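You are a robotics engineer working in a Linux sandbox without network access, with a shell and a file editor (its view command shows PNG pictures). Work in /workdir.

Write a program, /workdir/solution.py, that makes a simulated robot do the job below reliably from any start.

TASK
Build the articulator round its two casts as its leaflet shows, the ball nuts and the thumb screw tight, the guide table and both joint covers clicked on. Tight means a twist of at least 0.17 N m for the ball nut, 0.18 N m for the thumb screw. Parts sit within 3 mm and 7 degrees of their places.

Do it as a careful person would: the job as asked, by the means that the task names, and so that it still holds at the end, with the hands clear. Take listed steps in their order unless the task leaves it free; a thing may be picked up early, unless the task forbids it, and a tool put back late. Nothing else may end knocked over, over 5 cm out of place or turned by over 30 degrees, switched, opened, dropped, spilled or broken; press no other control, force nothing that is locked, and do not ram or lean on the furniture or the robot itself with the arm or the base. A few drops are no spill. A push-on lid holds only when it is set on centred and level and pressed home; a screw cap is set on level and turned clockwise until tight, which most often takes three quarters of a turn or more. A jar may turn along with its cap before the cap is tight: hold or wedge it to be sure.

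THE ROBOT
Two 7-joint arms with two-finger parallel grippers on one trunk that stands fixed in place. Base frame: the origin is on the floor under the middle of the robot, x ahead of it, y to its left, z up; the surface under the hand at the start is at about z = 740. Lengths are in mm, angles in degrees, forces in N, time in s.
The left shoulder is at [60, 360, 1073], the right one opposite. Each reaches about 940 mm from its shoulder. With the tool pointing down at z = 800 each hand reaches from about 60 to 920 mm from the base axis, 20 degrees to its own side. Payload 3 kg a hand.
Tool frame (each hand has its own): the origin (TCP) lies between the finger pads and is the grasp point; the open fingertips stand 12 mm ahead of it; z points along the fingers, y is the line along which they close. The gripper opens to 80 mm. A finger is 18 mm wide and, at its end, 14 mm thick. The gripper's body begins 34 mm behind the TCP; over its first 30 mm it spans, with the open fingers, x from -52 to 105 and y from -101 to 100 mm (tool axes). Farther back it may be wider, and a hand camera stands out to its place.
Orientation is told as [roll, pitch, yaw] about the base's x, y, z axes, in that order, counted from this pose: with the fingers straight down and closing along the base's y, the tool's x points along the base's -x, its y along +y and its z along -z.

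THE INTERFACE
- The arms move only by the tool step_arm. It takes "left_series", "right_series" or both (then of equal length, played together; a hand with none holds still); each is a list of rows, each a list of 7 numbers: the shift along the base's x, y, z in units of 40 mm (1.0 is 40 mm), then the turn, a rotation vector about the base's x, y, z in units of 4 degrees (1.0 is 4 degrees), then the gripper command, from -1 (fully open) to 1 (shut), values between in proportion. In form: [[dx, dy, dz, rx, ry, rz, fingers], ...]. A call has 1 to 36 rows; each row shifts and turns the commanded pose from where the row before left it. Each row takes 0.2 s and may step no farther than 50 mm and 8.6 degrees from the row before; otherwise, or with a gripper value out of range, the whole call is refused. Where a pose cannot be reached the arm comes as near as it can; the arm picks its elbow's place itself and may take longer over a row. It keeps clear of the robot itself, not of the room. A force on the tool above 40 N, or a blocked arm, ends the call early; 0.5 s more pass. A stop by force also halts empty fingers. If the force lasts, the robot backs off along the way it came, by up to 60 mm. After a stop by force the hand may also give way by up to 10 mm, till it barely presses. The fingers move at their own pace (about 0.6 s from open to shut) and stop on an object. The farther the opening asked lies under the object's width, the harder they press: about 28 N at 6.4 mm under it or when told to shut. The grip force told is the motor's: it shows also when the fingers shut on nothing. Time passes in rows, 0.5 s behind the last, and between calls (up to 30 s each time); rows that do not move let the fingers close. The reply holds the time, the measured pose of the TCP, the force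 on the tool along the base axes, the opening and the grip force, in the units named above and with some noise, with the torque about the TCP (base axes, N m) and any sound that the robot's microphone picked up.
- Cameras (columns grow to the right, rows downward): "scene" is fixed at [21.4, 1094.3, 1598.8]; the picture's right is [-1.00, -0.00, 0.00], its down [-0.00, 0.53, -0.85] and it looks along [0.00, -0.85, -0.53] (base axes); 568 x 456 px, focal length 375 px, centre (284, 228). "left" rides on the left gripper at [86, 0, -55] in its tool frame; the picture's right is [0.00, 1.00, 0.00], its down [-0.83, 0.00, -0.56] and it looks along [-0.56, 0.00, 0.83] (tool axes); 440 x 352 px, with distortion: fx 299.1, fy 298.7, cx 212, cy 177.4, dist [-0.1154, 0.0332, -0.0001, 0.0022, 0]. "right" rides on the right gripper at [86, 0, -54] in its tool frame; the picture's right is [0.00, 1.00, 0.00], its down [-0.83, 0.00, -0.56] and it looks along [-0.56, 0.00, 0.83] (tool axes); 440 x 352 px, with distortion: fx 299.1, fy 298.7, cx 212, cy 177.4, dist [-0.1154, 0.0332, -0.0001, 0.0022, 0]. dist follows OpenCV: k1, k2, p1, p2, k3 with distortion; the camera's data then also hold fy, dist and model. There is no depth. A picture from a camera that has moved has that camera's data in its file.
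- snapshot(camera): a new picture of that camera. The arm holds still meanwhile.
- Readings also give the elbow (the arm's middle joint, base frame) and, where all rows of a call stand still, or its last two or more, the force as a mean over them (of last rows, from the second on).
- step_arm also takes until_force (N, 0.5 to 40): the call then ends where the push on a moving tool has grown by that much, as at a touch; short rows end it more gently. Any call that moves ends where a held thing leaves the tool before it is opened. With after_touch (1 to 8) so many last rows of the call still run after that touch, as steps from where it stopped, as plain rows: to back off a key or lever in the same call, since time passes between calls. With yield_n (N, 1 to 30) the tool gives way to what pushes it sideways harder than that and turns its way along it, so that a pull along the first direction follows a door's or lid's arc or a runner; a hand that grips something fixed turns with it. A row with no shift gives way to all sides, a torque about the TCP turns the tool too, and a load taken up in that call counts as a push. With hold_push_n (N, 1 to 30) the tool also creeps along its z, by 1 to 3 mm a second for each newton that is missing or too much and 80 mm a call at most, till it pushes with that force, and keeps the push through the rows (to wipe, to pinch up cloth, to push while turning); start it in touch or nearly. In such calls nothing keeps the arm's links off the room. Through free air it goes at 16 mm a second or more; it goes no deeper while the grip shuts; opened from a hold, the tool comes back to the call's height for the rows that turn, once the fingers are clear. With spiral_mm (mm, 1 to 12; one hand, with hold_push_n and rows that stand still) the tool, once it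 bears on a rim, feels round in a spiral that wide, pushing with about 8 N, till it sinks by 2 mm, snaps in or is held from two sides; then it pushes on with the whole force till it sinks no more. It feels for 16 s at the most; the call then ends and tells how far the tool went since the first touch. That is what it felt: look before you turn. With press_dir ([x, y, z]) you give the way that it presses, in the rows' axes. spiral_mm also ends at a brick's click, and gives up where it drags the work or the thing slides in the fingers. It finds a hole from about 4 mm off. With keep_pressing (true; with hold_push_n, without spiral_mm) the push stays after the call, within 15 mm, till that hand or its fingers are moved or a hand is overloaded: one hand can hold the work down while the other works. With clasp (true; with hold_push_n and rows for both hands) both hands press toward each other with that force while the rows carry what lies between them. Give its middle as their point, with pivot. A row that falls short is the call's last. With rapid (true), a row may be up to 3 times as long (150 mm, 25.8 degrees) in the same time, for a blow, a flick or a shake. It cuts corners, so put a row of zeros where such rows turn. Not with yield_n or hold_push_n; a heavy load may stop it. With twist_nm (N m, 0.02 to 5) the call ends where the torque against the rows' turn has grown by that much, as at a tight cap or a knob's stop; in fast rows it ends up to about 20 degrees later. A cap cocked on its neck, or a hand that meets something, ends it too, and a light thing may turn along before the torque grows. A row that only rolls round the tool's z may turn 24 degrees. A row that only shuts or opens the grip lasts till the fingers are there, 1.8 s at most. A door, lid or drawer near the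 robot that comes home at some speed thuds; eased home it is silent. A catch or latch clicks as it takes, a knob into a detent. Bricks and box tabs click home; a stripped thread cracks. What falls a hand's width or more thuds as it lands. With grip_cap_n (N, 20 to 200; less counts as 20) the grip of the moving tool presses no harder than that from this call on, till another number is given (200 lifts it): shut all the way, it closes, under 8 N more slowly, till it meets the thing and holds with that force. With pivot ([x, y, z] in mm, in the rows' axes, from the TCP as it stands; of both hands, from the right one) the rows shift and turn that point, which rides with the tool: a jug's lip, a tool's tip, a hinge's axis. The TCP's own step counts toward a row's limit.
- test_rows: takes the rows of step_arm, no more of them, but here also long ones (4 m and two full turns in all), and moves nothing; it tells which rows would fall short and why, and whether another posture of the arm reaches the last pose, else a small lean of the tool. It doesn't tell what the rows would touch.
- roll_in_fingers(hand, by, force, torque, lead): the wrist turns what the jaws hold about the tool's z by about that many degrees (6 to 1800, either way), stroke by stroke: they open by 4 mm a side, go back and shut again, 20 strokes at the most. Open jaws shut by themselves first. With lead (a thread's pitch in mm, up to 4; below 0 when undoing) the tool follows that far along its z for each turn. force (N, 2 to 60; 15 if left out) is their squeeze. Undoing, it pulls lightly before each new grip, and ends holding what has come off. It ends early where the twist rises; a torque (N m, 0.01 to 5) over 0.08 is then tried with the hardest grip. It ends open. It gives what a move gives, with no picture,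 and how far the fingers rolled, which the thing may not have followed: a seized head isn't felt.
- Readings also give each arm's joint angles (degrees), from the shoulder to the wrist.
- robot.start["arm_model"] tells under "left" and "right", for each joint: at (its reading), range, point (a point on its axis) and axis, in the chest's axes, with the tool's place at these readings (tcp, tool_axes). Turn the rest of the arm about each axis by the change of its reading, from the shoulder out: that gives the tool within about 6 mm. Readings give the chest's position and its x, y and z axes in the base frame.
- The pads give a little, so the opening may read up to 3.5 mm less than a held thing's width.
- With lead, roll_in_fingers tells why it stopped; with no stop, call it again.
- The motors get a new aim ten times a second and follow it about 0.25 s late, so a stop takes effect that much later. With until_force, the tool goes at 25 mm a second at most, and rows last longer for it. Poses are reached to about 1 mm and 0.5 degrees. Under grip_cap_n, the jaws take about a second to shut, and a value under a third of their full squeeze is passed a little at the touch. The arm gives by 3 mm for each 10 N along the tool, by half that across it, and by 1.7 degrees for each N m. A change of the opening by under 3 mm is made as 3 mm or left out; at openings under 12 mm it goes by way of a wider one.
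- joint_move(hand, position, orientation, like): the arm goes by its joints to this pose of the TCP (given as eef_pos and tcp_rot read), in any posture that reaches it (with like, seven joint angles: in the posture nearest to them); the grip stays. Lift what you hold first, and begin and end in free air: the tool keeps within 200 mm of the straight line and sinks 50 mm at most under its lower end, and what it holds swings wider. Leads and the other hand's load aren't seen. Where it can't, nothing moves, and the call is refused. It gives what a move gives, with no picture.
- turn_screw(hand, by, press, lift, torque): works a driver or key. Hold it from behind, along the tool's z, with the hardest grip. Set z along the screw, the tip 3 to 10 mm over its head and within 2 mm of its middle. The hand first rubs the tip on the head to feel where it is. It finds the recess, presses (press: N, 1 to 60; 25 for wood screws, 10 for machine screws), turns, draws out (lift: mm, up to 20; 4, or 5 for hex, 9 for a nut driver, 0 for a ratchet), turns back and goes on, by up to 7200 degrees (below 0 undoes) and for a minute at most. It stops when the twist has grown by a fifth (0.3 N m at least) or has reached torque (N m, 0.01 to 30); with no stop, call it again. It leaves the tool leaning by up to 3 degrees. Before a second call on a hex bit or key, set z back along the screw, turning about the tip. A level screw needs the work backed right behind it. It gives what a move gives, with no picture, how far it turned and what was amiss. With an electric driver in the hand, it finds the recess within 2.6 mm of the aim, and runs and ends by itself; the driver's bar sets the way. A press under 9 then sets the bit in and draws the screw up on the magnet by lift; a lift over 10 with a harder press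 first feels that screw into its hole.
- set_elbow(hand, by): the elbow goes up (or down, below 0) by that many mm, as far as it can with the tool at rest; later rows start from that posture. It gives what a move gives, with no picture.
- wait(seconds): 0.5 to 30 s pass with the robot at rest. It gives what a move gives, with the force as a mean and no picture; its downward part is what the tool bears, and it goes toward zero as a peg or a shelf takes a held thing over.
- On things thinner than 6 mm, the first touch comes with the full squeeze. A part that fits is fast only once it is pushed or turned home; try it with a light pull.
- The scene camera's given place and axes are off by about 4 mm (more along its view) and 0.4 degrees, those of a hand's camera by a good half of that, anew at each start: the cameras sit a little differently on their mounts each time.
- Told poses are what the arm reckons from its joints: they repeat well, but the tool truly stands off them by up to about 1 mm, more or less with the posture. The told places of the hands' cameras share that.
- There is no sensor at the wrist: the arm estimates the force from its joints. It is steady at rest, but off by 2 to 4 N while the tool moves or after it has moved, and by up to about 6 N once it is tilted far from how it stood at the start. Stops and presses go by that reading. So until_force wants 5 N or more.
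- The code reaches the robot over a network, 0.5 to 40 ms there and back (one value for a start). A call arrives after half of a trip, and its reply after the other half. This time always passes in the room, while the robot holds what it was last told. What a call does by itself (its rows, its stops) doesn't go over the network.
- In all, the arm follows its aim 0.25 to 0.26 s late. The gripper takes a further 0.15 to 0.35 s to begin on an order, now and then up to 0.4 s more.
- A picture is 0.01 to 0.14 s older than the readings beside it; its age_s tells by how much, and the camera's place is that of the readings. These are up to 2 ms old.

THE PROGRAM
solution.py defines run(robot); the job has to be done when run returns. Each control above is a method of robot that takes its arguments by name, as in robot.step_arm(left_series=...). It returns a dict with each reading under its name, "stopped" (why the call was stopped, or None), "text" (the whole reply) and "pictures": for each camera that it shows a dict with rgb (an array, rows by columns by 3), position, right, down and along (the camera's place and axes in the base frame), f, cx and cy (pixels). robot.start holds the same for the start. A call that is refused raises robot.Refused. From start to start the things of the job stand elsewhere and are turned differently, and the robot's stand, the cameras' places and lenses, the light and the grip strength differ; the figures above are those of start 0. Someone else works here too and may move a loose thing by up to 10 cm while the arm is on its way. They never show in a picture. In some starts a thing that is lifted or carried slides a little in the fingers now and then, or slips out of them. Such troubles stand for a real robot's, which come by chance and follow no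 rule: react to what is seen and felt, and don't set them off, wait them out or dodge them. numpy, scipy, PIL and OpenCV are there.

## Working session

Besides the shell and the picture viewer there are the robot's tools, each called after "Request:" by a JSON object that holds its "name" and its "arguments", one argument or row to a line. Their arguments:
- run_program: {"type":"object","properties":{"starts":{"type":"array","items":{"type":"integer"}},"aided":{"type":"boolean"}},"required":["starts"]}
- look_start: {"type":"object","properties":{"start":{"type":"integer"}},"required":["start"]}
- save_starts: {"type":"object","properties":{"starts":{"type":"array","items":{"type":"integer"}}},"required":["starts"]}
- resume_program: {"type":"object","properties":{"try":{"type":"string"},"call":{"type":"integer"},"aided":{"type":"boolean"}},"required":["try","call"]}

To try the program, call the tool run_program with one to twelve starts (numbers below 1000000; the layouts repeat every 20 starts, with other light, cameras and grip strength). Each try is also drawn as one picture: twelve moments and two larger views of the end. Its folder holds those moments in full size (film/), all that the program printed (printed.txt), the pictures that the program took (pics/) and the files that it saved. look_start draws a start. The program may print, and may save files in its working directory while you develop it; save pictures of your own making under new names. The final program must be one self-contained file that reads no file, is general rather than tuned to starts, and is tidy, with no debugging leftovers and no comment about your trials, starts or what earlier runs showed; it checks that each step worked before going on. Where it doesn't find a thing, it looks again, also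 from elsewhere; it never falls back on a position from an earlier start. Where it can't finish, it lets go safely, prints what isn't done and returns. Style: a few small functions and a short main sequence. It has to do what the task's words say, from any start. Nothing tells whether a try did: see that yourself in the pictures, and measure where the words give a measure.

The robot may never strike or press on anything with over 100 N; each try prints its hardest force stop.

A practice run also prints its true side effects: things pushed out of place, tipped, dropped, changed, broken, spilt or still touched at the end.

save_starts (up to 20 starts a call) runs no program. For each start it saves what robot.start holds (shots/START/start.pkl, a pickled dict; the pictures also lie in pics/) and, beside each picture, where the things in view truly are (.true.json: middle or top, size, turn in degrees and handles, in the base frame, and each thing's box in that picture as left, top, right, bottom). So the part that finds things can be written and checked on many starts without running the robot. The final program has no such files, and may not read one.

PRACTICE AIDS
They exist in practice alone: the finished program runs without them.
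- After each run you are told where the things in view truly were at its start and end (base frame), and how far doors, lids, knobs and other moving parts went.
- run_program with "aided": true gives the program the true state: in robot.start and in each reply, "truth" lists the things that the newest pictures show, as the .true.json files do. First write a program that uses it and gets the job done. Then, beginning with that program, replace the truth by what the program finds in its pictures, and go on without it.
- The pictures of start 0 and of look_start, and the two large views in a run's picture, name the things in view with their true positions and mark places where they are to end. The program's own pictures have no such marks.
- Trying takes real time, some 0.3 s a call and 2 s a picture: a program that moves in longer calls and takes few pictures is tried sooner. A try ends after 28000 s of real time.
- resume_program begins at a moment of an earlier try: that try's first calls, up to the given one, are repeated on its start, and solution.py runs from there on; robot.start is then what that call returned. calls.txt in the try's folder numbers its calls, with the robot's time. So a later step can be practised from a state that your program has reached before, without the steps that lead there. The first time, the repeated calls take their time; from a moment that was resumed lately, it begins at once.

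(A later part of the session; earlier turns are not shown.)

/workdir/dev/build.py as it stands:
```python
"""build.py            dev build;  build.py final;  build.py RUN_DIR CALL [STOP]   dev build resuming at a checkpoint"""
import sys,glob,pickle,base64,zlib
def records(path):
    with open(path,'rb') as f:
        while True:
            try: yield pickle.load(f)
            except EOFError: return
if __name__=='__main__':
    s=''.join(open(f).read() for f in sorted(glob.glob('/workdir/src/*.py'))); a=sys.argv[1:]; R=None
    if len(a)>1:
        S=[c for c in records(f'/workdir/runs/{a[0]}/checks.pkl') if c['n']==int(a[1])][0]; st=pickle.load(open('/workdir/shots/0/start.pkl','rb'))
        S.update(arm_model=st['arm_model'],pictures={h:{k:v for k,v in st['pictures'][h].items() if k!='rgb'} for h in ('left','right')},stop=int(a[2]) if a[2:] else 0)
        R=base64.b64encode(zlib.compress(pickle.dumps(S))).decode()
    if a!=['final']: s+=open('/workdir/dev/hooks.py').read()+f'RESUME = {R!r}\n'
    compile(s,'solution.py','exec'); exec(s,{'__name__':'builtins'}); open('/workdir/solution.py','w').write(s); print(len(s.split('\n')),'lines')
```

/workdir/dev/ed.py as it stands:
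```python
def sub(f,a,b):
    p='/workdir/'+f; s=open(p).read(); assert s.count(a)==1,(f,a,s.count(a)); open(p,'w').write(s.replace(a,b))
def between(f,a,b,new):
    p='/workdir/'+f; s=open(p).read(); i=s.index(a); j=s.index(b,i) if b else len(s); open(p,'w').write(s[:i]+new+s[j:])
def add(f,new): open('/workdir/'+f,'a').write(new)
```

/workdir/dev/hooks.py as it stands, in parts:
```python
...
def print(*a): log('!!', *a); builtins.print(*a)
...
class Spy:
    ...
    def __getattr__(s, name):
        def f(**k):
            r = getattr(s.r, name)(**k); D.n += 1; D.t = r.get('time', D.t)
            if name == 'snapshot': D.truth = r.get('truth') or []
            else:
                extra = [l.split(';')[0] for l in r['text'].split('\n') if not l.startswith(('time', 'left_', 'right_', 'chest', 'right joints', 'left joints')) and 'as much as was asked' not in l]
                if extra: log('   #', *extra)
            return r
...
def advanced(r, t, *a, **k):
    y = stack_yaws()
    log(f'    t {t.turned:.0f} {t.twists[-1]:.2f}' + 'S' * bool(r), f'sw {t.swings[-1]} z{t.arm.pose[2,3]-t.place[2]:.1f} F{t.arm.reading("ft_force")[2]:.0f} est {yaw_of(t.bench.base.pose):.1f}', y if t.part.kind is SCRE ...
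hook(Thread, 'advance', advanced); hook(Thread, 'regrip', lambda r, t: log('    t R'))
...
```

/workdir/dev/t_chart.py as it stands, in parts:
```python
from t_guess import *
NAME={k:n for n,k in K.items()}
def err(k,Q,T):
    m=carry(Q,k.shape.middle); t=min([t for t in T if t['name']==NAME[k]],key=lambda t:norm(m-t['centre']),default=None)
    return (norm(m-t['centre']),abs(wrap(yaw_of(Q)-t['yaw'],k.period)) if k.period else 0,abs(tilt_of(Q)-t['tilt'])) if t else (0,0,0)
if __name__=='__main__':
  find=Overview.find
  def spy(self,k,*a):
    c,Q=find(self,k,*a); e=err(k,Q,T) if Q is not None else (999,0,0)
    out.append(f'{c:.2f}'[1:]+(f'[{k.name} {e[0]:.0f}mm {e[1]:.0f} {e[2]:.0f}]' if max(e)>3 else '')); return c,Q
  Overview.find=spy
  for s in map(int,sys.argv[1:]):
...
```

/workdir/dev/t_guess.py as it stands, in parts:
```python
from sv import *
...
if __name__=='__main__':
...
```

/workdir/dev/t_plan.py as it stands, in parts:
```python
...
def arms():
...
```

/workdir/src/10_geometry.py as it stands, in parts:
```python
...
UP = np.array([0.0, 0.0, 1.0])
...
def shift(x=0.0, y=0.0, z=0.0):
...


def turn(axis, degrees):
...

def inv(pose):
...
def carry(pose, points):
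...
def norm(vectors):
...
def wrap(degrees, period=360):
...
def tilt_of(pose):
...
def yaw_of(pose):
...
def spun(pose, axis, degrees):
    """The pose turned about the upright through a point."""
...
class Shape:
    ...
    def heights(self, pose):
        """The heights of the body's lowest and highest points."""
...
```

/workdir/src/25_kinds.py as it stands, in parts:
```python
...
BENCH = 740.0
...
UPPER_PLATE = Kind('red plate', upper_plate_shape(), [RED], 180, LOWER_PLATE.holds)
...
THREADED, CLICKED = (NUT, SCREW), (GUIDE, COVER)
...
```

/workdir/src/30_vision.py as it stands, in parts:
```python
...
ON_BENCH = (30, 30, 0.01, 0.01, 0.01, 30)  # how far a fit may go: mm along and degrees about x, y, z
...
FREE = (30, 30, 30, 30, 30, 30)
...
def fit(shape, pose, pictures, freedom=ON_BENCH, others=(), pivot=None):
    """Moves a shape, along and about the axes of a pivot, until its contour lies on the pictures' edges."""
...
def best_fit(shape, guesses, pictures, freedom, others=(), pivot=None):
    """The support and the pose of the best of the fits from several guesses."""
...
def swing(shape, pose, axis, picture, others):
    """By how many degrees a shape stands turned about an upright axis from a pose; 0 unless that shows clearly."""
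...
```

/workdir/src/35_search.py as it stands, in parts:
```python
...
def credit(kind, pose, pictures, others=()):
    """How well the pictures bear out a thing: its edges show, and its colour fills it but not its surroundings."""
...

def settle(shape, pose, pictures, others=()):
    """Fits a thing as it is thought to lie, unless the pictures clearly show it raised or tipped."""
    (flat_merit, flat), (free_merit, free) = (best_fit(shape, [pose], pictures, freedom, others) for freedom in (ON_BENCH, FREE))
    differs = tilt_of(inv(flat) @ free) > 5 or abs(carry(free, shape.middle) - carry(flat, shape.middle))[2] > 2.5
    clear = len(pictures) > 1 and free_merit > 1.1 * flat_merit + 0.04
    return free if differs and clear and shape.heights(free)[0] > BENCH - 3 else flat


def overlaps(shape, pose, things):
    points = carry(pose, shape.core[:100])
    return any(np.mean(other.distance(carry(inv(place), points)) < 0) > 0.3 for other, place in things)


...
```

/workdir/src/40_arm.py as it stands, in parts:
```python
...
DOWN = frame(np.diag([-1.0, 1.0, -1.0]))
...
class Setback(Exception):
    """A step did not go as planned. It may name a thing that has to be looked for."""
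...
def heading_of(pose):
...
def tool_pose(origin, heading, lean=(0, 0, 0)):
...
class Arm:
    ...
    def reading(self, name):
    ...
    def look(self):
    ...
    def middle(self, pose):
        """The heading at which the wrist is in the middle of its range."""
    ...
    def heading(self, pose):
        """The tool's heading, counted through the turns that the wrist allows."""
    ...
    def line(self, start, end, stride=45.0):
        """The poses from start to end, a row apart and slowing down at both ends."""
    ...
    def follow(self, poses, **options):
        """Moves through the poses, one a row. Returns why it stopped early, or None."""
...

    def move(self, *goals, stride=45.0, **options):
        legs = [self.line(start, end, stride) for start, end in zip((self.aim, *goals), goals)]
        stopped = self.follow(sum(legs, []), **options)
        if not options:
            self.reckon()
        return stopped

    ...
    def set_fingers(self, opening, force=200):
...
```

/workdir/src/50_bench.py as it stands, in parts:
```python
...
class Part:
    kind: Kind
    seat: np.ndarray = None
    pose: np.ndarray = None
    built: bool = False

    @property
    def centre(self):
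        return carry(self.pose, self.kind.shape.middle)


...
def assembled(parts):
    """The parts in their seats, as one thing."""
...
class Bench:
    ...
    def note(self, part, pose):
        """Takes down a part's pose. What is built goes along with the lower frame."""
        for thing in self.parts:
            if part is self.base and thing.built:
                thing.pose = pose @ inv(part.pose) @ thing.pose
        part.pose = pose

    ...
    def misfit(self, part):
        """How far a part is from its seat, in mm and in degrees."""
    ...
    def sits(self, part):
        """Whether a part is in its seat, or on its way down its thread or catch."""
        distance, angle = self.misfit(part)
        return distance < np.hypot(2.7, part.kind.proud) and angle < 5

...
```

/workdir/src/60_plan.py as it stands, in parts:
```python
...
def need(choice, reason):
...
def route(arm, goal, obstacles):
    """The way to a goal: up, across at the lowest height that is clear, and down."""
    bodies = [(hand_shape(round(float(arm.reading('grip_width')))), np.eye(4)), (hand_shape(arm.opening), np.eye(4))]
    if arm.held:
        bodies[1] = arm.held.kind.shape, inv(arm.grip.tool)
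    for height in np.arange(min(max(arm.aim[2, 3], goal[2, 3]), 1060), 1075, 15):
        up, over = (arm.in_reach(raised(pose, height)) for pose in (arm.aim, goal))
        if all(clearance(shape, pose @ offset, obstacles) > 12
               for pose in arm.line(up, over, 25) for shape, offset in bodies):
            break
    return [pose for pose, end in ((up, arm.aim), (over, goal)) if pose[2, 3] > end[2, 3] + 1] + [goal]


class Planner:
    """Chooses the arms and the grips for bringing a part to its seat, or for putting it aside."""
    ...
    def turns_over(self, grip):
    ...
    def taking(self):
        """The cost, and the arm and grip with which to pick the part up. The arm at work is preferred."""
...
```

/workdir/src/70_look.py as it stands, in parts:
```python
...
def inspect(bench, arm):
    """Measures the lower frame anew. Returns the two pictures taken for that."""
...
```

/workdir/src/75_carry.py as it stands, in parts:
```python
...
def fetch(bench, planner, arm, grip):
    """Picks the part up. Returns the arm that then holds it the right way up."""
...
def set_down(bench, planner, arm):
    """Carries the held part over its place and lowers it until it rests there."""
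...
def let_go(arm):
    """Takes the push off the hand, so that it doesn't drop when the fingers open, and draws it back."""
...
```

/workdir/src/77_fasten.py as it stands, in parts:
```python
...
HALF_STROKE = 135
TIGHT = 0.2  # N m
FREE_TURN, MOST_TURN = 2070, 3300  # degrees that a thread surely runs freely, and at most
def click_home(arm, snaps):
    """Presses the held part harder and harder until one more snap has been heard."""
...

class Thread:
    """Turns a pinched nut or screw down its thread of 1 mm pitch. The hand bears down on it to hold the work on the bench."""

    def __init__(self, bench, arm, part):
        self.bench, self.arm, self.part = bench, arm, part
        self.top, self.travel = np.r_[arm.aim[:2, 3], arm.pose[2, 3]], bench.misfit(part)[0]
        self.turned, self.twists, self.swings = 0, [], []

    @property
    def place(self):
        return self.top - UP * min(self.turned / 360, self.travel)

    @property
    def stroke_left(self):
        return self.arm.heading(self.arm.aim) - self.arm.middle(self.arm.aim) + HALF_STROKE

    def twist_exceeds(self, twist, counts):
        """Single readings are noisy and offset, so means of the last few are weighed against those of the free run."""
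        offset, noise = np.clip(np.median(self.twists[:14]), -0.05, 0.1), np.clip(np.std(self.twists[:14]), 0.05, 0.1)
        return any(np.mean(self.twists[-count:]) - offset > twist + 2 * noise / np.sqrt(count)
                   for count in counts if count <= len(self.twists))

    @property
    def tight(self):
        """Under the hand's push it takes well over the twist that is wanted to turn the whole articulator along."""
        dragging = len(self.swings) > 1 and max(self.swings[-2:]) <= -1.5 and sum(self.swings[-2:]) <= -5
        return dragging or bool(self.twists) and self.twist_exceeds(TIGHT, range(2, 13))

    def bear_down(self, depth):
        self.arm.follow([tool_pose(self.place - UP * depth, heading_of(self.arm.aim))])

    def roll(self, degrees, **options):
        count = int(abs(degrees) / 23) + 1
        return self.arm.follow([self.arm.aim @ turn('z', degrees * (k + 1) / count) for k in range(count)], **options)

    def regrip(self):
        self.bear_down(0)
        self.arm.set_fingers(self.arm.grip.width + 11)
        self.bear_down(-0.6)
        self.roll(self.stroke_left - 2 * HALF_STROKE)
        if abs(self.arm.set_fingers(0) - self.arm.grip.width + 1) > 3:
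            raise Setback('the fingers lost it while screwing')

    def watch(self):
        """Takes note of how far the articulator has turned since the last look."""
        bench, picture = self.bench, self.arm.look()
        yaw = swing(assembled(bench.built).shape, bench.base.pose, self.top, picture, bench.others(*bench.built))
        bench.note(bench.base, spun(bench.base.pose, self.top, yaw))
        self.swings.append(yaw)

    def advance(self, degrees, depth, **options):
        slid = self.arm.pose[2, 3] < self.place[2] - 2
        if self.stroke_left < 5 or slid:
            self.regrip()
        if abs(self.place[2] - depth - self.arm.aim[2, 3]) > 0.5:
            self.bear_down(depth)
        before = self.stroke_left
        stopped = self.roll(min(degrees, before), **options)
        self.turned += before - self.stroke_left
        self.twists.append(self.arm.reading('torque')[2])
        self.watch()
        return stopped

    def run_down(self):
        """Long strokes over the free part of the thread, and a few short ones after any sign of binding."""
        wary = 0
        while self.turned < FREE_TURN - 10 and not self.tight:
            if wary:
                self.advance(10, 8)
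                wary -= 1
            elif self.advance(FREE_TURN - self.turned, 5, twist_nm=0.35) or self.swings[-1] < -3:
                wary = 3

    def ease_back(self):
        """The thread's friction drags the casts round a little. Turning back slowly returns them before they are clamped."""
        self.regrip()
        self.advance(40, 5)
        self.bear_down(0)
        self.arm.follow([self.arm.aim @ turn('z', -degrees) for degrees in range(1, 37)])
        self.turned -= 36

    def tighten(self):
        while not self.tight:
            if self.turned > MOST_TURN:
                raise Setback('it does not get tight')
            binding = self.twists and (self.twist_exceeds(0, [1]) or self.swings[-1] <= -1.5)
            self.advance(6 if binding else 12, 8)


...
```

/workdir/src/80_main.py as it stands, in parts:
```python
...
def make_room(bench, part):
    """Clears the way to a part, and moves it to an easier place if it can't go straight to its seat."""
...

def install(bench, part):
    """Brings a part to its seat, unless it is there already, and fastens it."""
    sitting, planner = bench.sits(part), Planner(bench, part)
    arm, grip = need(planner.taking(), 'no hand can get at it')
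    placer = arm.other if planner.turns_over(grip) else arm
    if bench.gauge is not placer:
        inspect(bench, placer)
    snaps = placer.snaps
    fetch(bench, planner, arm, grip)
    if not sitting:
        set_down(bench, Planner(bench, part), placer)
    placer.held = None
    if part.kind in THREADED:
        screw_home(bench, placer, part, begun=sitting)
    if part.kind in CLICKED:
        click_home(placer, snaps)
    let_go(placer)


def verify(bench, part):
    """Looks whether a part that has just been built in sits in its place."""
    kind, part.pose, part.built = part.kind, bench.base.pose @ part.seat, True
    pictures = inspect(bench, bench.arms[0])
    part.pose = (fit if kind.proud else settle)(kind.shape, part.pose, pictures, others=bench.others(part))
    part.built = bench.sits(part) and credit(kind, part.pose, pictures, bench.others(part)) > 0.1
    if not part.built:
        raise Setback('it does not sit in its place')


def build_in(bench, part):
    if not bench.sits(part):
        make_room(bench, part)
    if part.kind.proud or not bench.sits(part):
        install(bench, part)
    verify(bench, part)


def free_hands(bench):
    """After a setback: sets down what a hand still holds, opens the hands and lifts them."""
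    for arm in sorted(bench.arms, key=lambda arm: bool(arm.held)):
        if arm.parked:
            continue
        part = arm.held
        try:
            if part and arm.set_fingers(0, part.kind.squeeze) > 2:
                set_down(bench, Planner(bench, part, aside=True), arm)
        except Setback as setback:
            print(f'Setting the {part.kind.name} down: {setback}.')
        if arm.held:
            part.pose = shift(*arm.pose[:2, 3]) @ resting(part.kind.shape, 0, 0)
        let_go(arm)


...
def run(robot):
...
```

```bash
cd /workdir && python3 - <<'E'
exec(open('/workdir/dev/ed.py').read())
between('src/35_search.py','def settle(','def overlaps(','''def settle(shape, pose, pictures, others=(), floor=BENCH):
    """Fits a thing as it is thought to lie, unless the pictures clearly show it tipped or at another height."""
    (flat_merit, flat), (free_merit, free) = (best_fit(shape, [pose], pictures, freedom, others) for freedom in (ON_BENCH, FREE))
    alike = tilt_of(inv(flat) @ free) < 6 and -4 < (carry(free, shape.middle) - carry(flat, shape.middle))[2] < 2.5
    clear = len(pictures) > 1 and free_merit > 1.1 * flat_merit + 0.04 and shape.heights(free)[0] > floor - 3
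    return free if clear and not alike else flat


''')
between('src/77_fasten.py','class Thread:',None,'''class Thread:
    """Turns a pinched nut or screw down its thread of 1 mm pitch. The hand bears down on it to hold the work on the bench."""

    def __init__(self, bench, arm, part):
        self.bench, self.arm, self.part = bench, arm, part
        self.top, self.travel = np.r_[arm.aim[:2, 3], arm.pose[2, 3]], bench.misfit(part)[0]
        self.turned, self.slips, self.twists, self.swings = 0, 0, [], []

    @property
    def place(self):
        return self.top - UP * min(self.turned / 360, self.travel)

    @property
    def sag(self):
        return self.place[2] - self.arm.pose[2, 3]

    @property
    def stroke_left(self):
        return self.arm.heading(self.arm.aim) - self.arm.middle(self.arm.aim) + HALF_STROKE

    def twist_exceeds(self, twist, counts):
        """Single readings are noisy and offset, so means of the last few are weighed against those of the free run."""
        free = [0, *self.twists[:14]]
        offset, noise = np.clip(np.median(free), -0.05, 0.1), np.clip(np.std(free), 0.05, 0.1)
        return any(np.mean(self.twists[-count:]) - offset > twist + 2 * noise / np.sqrt(count)
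                   for count in counts if count <= len(self.twists))

    @property
    def tight(self):
        """It takes about twice the wanted twist to drag the articulator round, or to make the fingers slip."""
        dragging = len(self.swings) > 1 and max(self.swings[-2:]) <= -1.5 and sum(self.swings[-2:]) <= -5
        return dragging or self.slips > 2 or self.twist_exceeds(TIGHT, range(2, 13))

    def bear_down(self, depth):
        self.arm.follow([tool_pose(self.place - UP * depth, heading_of(self.arm.aim))])

    def roll(self, degrees, **options):
        count = int(abs(degrees) / 23) + 1
        return self.arm.follow([self.arm.aim @ turn('z', degrees * (k + 1) / count) for k in range(count)], **options)

    def watch(self):
        """Takes note of how the articulator has shifted since the last look. Returns how far it has turned."""
        bench, picture = self.bench, self.arm.look()
        shape, before, others = assembled(bench.built).shape, bench.base.pose, bench.others(*bench.built)
        pose = spun(before, self.top, swing(shape, before, self.top, picture, others))
        pose = fit(shape, pose, [picture], (2, 2, 0.01, 0.01, 0.01, 2), others, pivot=shift(*self.top))
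        bench.note(bench.base, pose)
        return wrap(yaw_of(pose) - yaw_of(before))

    def regrip(self):
        self.bear_down(0)
        self.arm.set_fingers(self.arm.grip.width + 11)
        drift = self.part.centre[:2] - self.top[:2]
        self.top[:2] += drift * (norm(drift) > 2)
        self.bear_down(-0.6)
        self.roll(self.stroke_left - 2 * HALF_STROKE)
        if abs(self.arm.set_fingers(0) - self.arm.grip.width + 1) > 3:
            raise Setback('the fingers lost it while screwing')

    def advance(self, degrees, **options):
        """One stroke. Returns whether it showed any sign of binding."""
        if self.stroke_left < 5 or self.sag > 1.8:
            self.regrip()
        if abs(self.place[2] - PRESS - self.arm.aim[2, 3]) > 0.5:
            self.bear_down(PRESS)
        stroke, sag = self.stroke_left, self.sag
        stopped = self.roll(min(degrees, stroke), **options)
        self.turned += stroke - self.stroke_left
        slipped = self.sag > sag + 0.7 + degrees / 100
        self.slips = self.slips + 1 if slipped else 0.9 * self.slips
        self.twists.append(self.arm.reading('torque')[2])
        self.swings.append(self.watch())
        return stopped or slipped or self.swings[-1] <= -1.5 or self.twist_exceeds(0.03, [1])

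    def tighten(self, free_turn):
        """Long strokes over the free part of the thread; short ones toward its end and after any sign of binding."""
        wary = 0
        while not self.tight:
            if self.turned > MOST_TURN:
                raise Setback('it does not get tight')
            if wary or self.turned > free_turn - 15:
                binding = self.advance(7 if wary else 12)
            else:
                binding = self.advance(min(free_turn - self.turned, 2 * HALF_STROKE), twist_nm=0.35)
            wary = 2 if binding else max(wary - 1, 0)


def allow_for_drag(arm, part):
    """The thumb screw will drag the casts clockwise within their play, so the held plate turns them the other way first."""
    arm.follow([spun(arm.aim, part.centre, yaw) for yaw in (2, 4, 6, 7, 7, 7, 5, 2.5)])
''')
sub('src/77_fasten.py','TIGHT = 0.2  # N m','PRESS = 5.5  # mm that the hand is told to go deeper, for a push of about 10 N\nTIGHT = 0.2  # N m')
sub('src/50_bench.py','    built: bool = False\n','    built: bool = False\n    attached: bool = False  # whether it is on its thread\n')
sub('src/50_bench.py','if part is self.base and thing.built:','if part is self.base and (thing.built or thing.attached):')
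sub('src/50_bench.py','return distance < np.hypot','return part.attached or distance < np.hypot')
between('src/80_main.py','def install(','def free_hands(','''def install(bench, part):
    """Brings a part to its seat, unless it is there already, and fastens it."""
    sitting, planner = bench.sits(part), Planner(bench, part)
    arm, grip = need(planner.taking(), 'no hand can get at it')
    placer = arm.other if planner.turns_over(grip) else arm
    if bench.gauge is not placer:
        inspect(bench, placer)
    snaps = placer.snaps
    fetch(bench, planner, arm, grip)
    if not sitting:
        set_down(bench, Planner(bench, part), placer)
    placer.held, part.attached = None, part.kind in THREADED
    if part.kind in THREADED:
        Thread(bench, placer, part).tighten(0 if sitting else FREE_TURN)
    elif part.kind in CLICKED:
        click_home(placer, snaps)
    elif part.kind is UPPER_PLATE:
        allow_for_drag(placer, part)
    let_go(placer)


def verify(bench, part):
    """Looks whether a part that has just been built in sits in its place."""
    kind, part.pose, part.built = part.kind, bench.base.pose @ part.seat, True
    pictures, others = inspect(bench, bench.arms[0]), bench.others(part)
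    if kind.proud:
        part.pose = fit(kind.shape, part.pose, pictures, ON_BENCH, others)
    else:
        part.pose = settle(kind.shape, part.pose, pictures, others, part.pose[2, 3])
    part.built = bench.sits(part) and credit(kind, part.pose, pictures, others) > 0.1
    if not part.built:
        raise Setback('it does not sit in its place')


def build_in(bench, part):
    if not bench.gauge:
        inspect(bench, bench.arms[0])
    if not bench.sits(part):
        make_room(bench, part)
    if part.kind.proud or not bench.sits(part):
        install(bench, part)
    verify(bench, part)


''')
E
grep -n "attached" src/*.py
```

```text
src/50_bench.py:11:    attached: bool = False  # whether it is on its thread
src/50_bench.py:60:            if part is self.base and (thing.built or thing.attached):
src/50_bench.py:107:        return part.attached or distance < np.hypot(2.7, part.kind.proud) and angle < 5
src/80_main.py:52:    placer.held, part.attached = None, part.kind in THREADED
```

```bash
cd /workdir && python3 - <<'E'
exec(open('/workdir/dev/ed.py').read())
sub('src/50_bench.py','(thing.built or thing.attached)','thing.built')
sub('src/50_bench.py','return part.attached or distance < np.hypot(2.7, part.kind.proud) and angle < 5','return distance < 13 if part.attached else distance < np.hypot(2.7, part.kind.proud) and angle < 5.5')
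sub('src/50_bench.py','# whether it is on its thread','# whether it has been started on its thread')
sub('src/77_fasten.py','drift = self.part.centre[:2] - self.top[:2]','drift = (self.bench.base.pose @ self.part.seat)[:2, 3] - self.top[:2]')
sub('src/77_fasten.py','self.slips = self.slips + 1 if slipped else 0.9 * self.slips','self.slips.append(slipped)')
sub('src/77_fasten.py','self.slips > 2','sum(self.slips[-8:]) > 2')
sub('src/77_fasten.py','= 0, 0, [], []','= 0, [], [], []')
between('src/40_arm.py','    def move(self','        stopped = self.follow(sum','''    def move(self, *goals, stride=45.0, **options):
        """Moves in straight lines; down among the things on the bench slowly, so that an unforeseen touch stays gentle."""
        legs = [self.line(start, end, min(stride, 11) if end[2, 3] < min(start[2, 3] - 5, BENCH + 200) else stride)
                for start, end in zip((self.aim, *goals), goals)]
''')
sub('src/60_plan.py','np.arange(min(max(arm.aim[2, 3], goal[2, 3]), 1060), 1075, 15)','np.arange(np.clip(max(arm.aim[2, 3], goal[2, 3]), BENCH + 90, 1060), 1075, 15)')
sub('dev/hooks.py',"'right joints', 'left joints'))","'right joints', 'left joints', 'stops so far'))")
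sub('dev/hooks.py',"""f'sw {t.swings[-1]} z{""","""f'sw {t.swings[-1]:.1f} z{""")
sub('dev/hooks.py',"""{t.twists[-1]:.2f}' + 'S' * bool(r),""","""{t.twists[-1]:.2f}' + 'B' * bool(r) + 'slip' * bool(t.slips[-1]),""")
E
export OMP_NUM_THREADS=1; (timeout 500 python3 dev/t_chart.py 40 41 2 43 44 45 6 47 8 9 > v/c1.txt 2>&1 & timeout 500 python3 dev/t_chart.py 50 11 52 53 54 15 16 17 58 59 > v/c2.txt 2>&1; wait); cat v/c1.txt v/c2.txt; python3 dev/build.py
```

```text
Traceback (most recent call last):
  File "/workdir/dev/t_chart.py", line 13, in <module>
    P=load(s); T=truth(s); out=[]; t0=time.time(); B=Bench([]); B.chart(P); print(s,*out,f'{time.time()-t0:.0f}s',flush=True)
                                                                ~~~~~~~^^^
  File "/workdir/src/50_bench.py", line 89, in chart
    self.search(overview, thing)
    ~~~~~~~~~~~^^^^^^^^^^^^^^^^^
  File "/workdir/src/50_bench.py", line 76, in search
    merit, pose = overview.find(kind, self.others(*things), self.before_leaflets, CERTAIN if part.pose is None else 1)
                  ~~~~~~~~~~~~~^^^^^^^^^^^^^^^^^^^^^^^^^^^^^^^^^^^^^^^^^^^^^^^^^^^^^^^^^^^^^^^^^^^^^^^^^^^^^^^^^^^^^^^
  File "/workdir/dev/t_chart.py", line 9, in spy
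    c,Q=find(self,k,*a); e=err(k,Q,T) if Q is not None else (999,0,0)
                           ~~~^^^^^^^
  File "/workdir/dev/t_chart.py", line 4, in err
    m=carry(Q,k.shape.middle); t=min([t for t in T if t['name']==NAME[k]],key=lambda t:norm(m-t['centre']),default=None)
                                                                 ~~~~^^^
KeyError: Kind(name='articulator', shape=<sv.Shape object at 0x7f485d098050>, colours=[(1.15, 1.15, 1.18)], period=360, holds=(), entry=8, rests=((0, 0),), squeeze=200, proud=0)
Traceback (most recent call last):
  File "/workdir/dev/t_chart.py", line 13, in <module>
    P=load(s); T=truth(s); out=[]; t0=time.time(); B=Bench([]); B.chart(P); print(s,*out,f'{time.time()-t0:.0f}s',flush=True)
                                                                ~~~~~~~^^^
  File "/workdir/src/50_bench.py", line 89, in chart
    self.search(overview, thing)
    ~~~~~~~~~~~^^^^^^^^^^^^^^^^^
  File "/workdir/src/50_bench.py", line 76, in search
    merit, pose = overview.find(kind, self.others(*things), self.before_leaflets, CERTAIN if part.pose is None else 1)
                  ~~~~~~~~~~~~~^^^^^^^^^^^^^^^^^^^^^^^^^^^^^^^^^^^^^^^^^^^^^^^^^^^^^^^^^^^^^^^^^^^^^^^^^^^^^^^^^^^^^^^
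  File "/workdir/dev/t_chart.py", line 9, in spy
    c,Q=find(self,k,*a); e=err(k,Q,T) if Q is not None else (999,0,0)
                           ~~~^^^^^^^
  File "/workdir/dev/t_chart.py", line 4, in err
    m=carry(Q,k.shape.middle); t=min([t for t in T if t['name']==NAME[k]],key=lambda t:norm(m-t['centre']),default=None)
                                                                 ~~~~^^^
KeyError: Kind(name='articulator', shape=<sv.Shape object at 0x7f2377668050>, colours=[(1.15, 1.15, 1.18)], period=360, holds=(), entry=8, rests=((0, 0),), squeeze=200, proud=0)
1796 lines
```

```bash
cd /workdir && cat > dev/t_joint.py <<'E'
exec(open('/workdir/dev/rec.py').read())
for run in sys.argv[1:]:
    J=list(records(f'/workdir/runs/{run}/joints.pkl'))
    for side in ('left','right'):
        Q=np.array([j[3] for j in J if j[1]==side]); tw=np.array([j[5] for j in J if j[1]==side]); e=Q[:,6]+(45 if side=='left' else -45)+tw
        print(run,side,Q.min(0).round(),Q.max(0).round(),'j7 model err',e.min().round(),e.max().round())
E
python3 dev/t_joint.py 033_start106 033_start108 033_start100 033_start111
```

```text
033_start106 left [-151.  -24.  -20.   63.  -58.   -2. -157.] [ 21.  99. 124. 155.  12.  82.  89.] j7 model err -240.0 250.0
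033_start106 right [ -32.  -96. -114.   61.  -74.    1. -176.] [156.  66.  27. 161.  37.  86.  59.] j7 model err -113.0 -34.0
033_start108 left [-156.  -74.    3.   57.  -73.   16. -172.] [ 28.  74. 144. 156.  86.  99.  98.] j7 model err -238.0 278.0
033_start108 right [-135.  -54.  -60.   81. -136.   12. -192.] [ 64.  54. 139. 153.  57.  90.  77.] j7 model err -123.0 -50.0
033_start100 left [ -40.  -23.   -6.   68.  -31.   31. -160.] [ 26.  42.  22. 152.  13.  83.  33.] j7 model err -241.0 156.0
033_start100 right [ -33.  -26.  -26.   85.  -31.   31. -176.] [ 13.  32.  28. 152.  12.  77.  22.] j7 model err -91.0 -75.0
033_start111 left [ -48.  -23.    2.   68.  -35.   32. -157.] [ 20.  42.  28. 152.  12.  82.  33.] j7 model err -238.0 156.0
033_start111 right [ -30.  -26.  -30.   86.  -28.   31. -177.] [ 16.  32.  25. 152.  12.  77.  22.] j7 model err -91.0 -77.0
```

```bash
cd /workdir && sed -i "s/NAME\[k\]\]/NAME.get(k,'lower articulator frame')]/" dev/t_chart.py; export OMP_NUM_THREADS=1; cat > dev/t_joint.py <<'E'
exec(open('/workdir/dev/rec.py').read())
for run in sys.argv[1:]:
    J=list(records(f'/workdir/runs/{run}/joints.pkl'))
    for side in ('left','right'):
        K=[j for j in J if j[1]==side]; Q=np.array([j[3] for j in K]); tw=np.array([j[5] for j in K]); e=Q[:,6]+45+tw*(-1 if side=='left' else 1)
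        print(run,side,Q.min(0).round(),Q.max(0).round(),'j7 model err',e.min().round(),e.max().round())
        if len(sys.argv)==2:
            last=Q[0]*9
            for j in K:
                if abs(j[3]-last)[[0,2]].max()>30: print('   ',j[0],j[2][:3,3].round(),f'tilt {tilt_of(j[2]@DOWN):.0f} tw {j[5]:.0f}',j[3].round(),j[4].round()); last=j[3]
E
python3 dev/t_joint.py 033_start106;  (timeout 500 python3 dev/t_chart.py 40 41 2 43 44 45 6 47 8 9 > v/c1.txt 2>&1 & timeout 500 python3 dev/t_chart.py 50 11 52 53 54 15 16 17 58 59 > v/c2.txt 2>&1; wait); cat v/c1.txt v/c2.txt
```

```text
033_start106 left [-151.  -24.  -20.   63.  -58.   -2. -157.] [ 21.  99. 124. 155.  12.  82.  89.] j7 model err -1.0 71.0
    2 [424. 290. 970.] tilt 24 tw 52 [  5.  -8.   4. 141.   4.  71.   6.] [  96.  351. 1398.]
    20 [ 331.  640. 1010.] tilt 0 tw -1 [-46. -23.   0. 152.   0.  51. -46.] [  28.  326. 1396.]
    451 [574. -96. 974.] tilt 1 tw 116 [  4.  40.  48.  90. -31.  64.  89.] [ 299.  282. 1281.]
    455 [ 331.  641. 1010.] tilt 0 tw -1 [-151.   64.  113.  147.  -57.   80.   -2.] [-140.  556. 1241.]
    465 [ 430.   45. 1000.] tilt 90 tw -41 [-72.  99.  73. 155. -32.   6. -17.] [ 232.  628. 1000.]
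    474 [430. 221. 999.] tilt 0 tw 36 [-103.   36.  124.  150.  -35.   58.   18.] [  95.  519. 1356.]
    475 [574. -97. 900.] tilt 0 tw 3 [  1.  49.  52.  91. -43.  61. -18.] [ 331.  289. 1240.]
    636 [ 329.  640. 1009.] tilt 0 tw -1 [-26. -24. -20. 152. -10.  51. -38.] [  -6.  358. 1393.]
033_start106 right [ -32.  -96. -114.   61.  -74.    1. -176.] [156.  66.  27. 161.  37.  86.  59.] j7 model err -23.0 56.0
    1 [ 330. -641. 1010.] tilt 0 tw 1 [-18. -26. -28. 152. -15.  52. -35.] [ -20. -374. 1389.]
    23 [ 424. -280.  970.] tilt 24 tw -53 [  6.  -8.   5. 141.   5.  70.   7.] [  97. -349. 1397.]
    33 [ 759. -440.  974.] tilt 20 tw 143 [ -32.   27.   27.  106.  -17.   31. -176.] [ 258. -438. 1321.]
    39 [ 579. -104.  930.] tilt 0 tw -2 [ 10.  16.  17. 120.  -7.  44. -39.] [ 218. -308. 1354.]
    56 [ 580. -102.  930.] tilt 0 tw -101 [ 46.  17. -21. 120.   8.  45.  50.] [ 195. -260. 1353.]
    100 [ 706. -196.  753.] tilt 0 tw 63 [  16.   48.   -2.   97.    2.   36. -110.] [ 339. -284. 1225.]
    130 [ 580. -103.  930.] tilt 0 tw -101 [ 50.  17. -24. 120.  10.  45.  49.] [ 193. -255. 1353.]
    429 [574. -96. 944.] tilt 0 tw -102 [ 82.  25. -58. 119.  28.  50.  38.] [ 153. -196. 1340.]
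    433 [ 737. -379.  923.] tilt 0 tw 1 [ 34.  40. -43.  95.  32.  58. -64.] [ 299. -267. 1275.]
    439 [503. -86. 981.] tilt 0 tw 5 [ 70.   2. -39. 130.   2.  48. -51.] [ 135. -304. 1386.]
    450 [ 330. -640. 1010.] tilt 0 tw 1 [ 28. -62. -67. 147. -56.  79.  -3.] [-138. -551. 1249.]
    456 [ 722. -116.  837.] tilt 0 tw 85 [ 154.  -74. -110.   84.  -71.   72.  -98.] [ 373. -430. 1133.]
    462 [ 429. -220. 1000.] tilt 0 tw -35 [ 87. -46. -64. 149. -46.  65.  26.] [ 122. -568. 1317.]
    463 [ 429.  -30. 1000.] tilt 90 tw -48 [ 112.  -96. -103.  156.  -14.    1.   59.] [ 253. -619. 1022.]
    472 [ 429. -222. 1000.] tilt 0 tw -35 [ 86. -46. -64. 149. -45.  65.  25.] [ 120. -567. 1318.]
    473 [ 329. -642. 1010.] tilt 0 tw 2 [ 32. -71. -68. 146. -61.  86.   1.] [-147. -577. 1203.]
40 .52 .72 .34 .63 .45 .55 .52 .55 .38 .31 .67 .49 .35 .54 .52 .49 .61 .59 55s
41 .62 .70 .39 .70 .43 .68 .54 .46 .42 .40 .69 .66 .41 .74 .55 .47 .63 .61 56s
2 .57 .57 .34 .57 .41 .67 .46 .42 .39 .34 .52 .50 .51 .57 .46 .37 .51 .43 50s
43 .47 .59 .42 .41 .43 .43 .54 .49 .41 .41 .58 .75 .45 .75 .49 .30 .49 .47 56s
44 .50 .47 .32 .47 .41 .71 .56 .54 .36 .34 .40 .73 .28 .56 .51 .47 .67 .66 53s
45 .45 .66 .38 .67 .34 .48 .40 .45 .37 .31 .50 .42 .42 .65 .41 .37 .48 .47 56s
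6 .57 .50 .43 .54 .41 .66 .55 .50 .50 .49 .67 .67 .39 .60 .49 .45 .63 .57 48s
47 .60 .70 .39 .65 .41 .42 .66 .57 .33 .31 .64 .60 .39 .64[guide table 1mm 0 4] .48 .48 .65 .56 55s
8 .57 .73 .39 .68 .47 .70 .60 .62 .48 .45 .69 .63 .49 .75 .53 .47 .69 .63 41s
50 .51 .63 .42 .66 .48 .77 .45 .54 .45 .35 .75 .77 .40 .80 .52 .52 .66 .58 51s
11 .58 .63 .42 .58 .51 .64 .59 .59 .50 .47 .67 .67 .38 .73 .50 .43 .62 .56[joint cover 474mm 0 0] 48s
52 .51 .59 .43 .59 .42 .65 .45 .50 .38 .33 .68 .68 .35 .72 .48 .46 .56[joint cover 152mm 0 0] .55 53s
53 .55 .69 .42 .53 .48 .71 .53 .40 .44 .31 .56 .60 .34 .74 .57 .49 .63 .57 51s
54 .58 .55 .50 .54 .44 .61 .54 .49 .43 .40 .56 .74 .38 .67 .49 .47 .61 .57 53s
15 .61 .64 .44 .57 .53 .70 .62 .58 .55 .50 .64 .70 .49 .74 .47 .47 .63 .61 39s
16 .62 .71 .41 .69 .49 .72 .60 .57 .43 .42 .71 .71 .54 .77 .55 .50 .68 .65 40s
17 .56 .65 .41 .61 .49 .70 .62 .48 .58 .53 .67 .67 .41 .72 .46 .40 .68 .55 45s
58 .57 .64 .39 .51 .49 .60 .52 .45 .39 .35 .71 .73 .53 .77 .51 .46 .69 .66 48s
59 .56 .49 .45 .59 .42 .70 .63 .49 .43 .43 .71 .71 .41 .54 .53 .41 .67[joint cover 343mm 0 0] .58 57s
```

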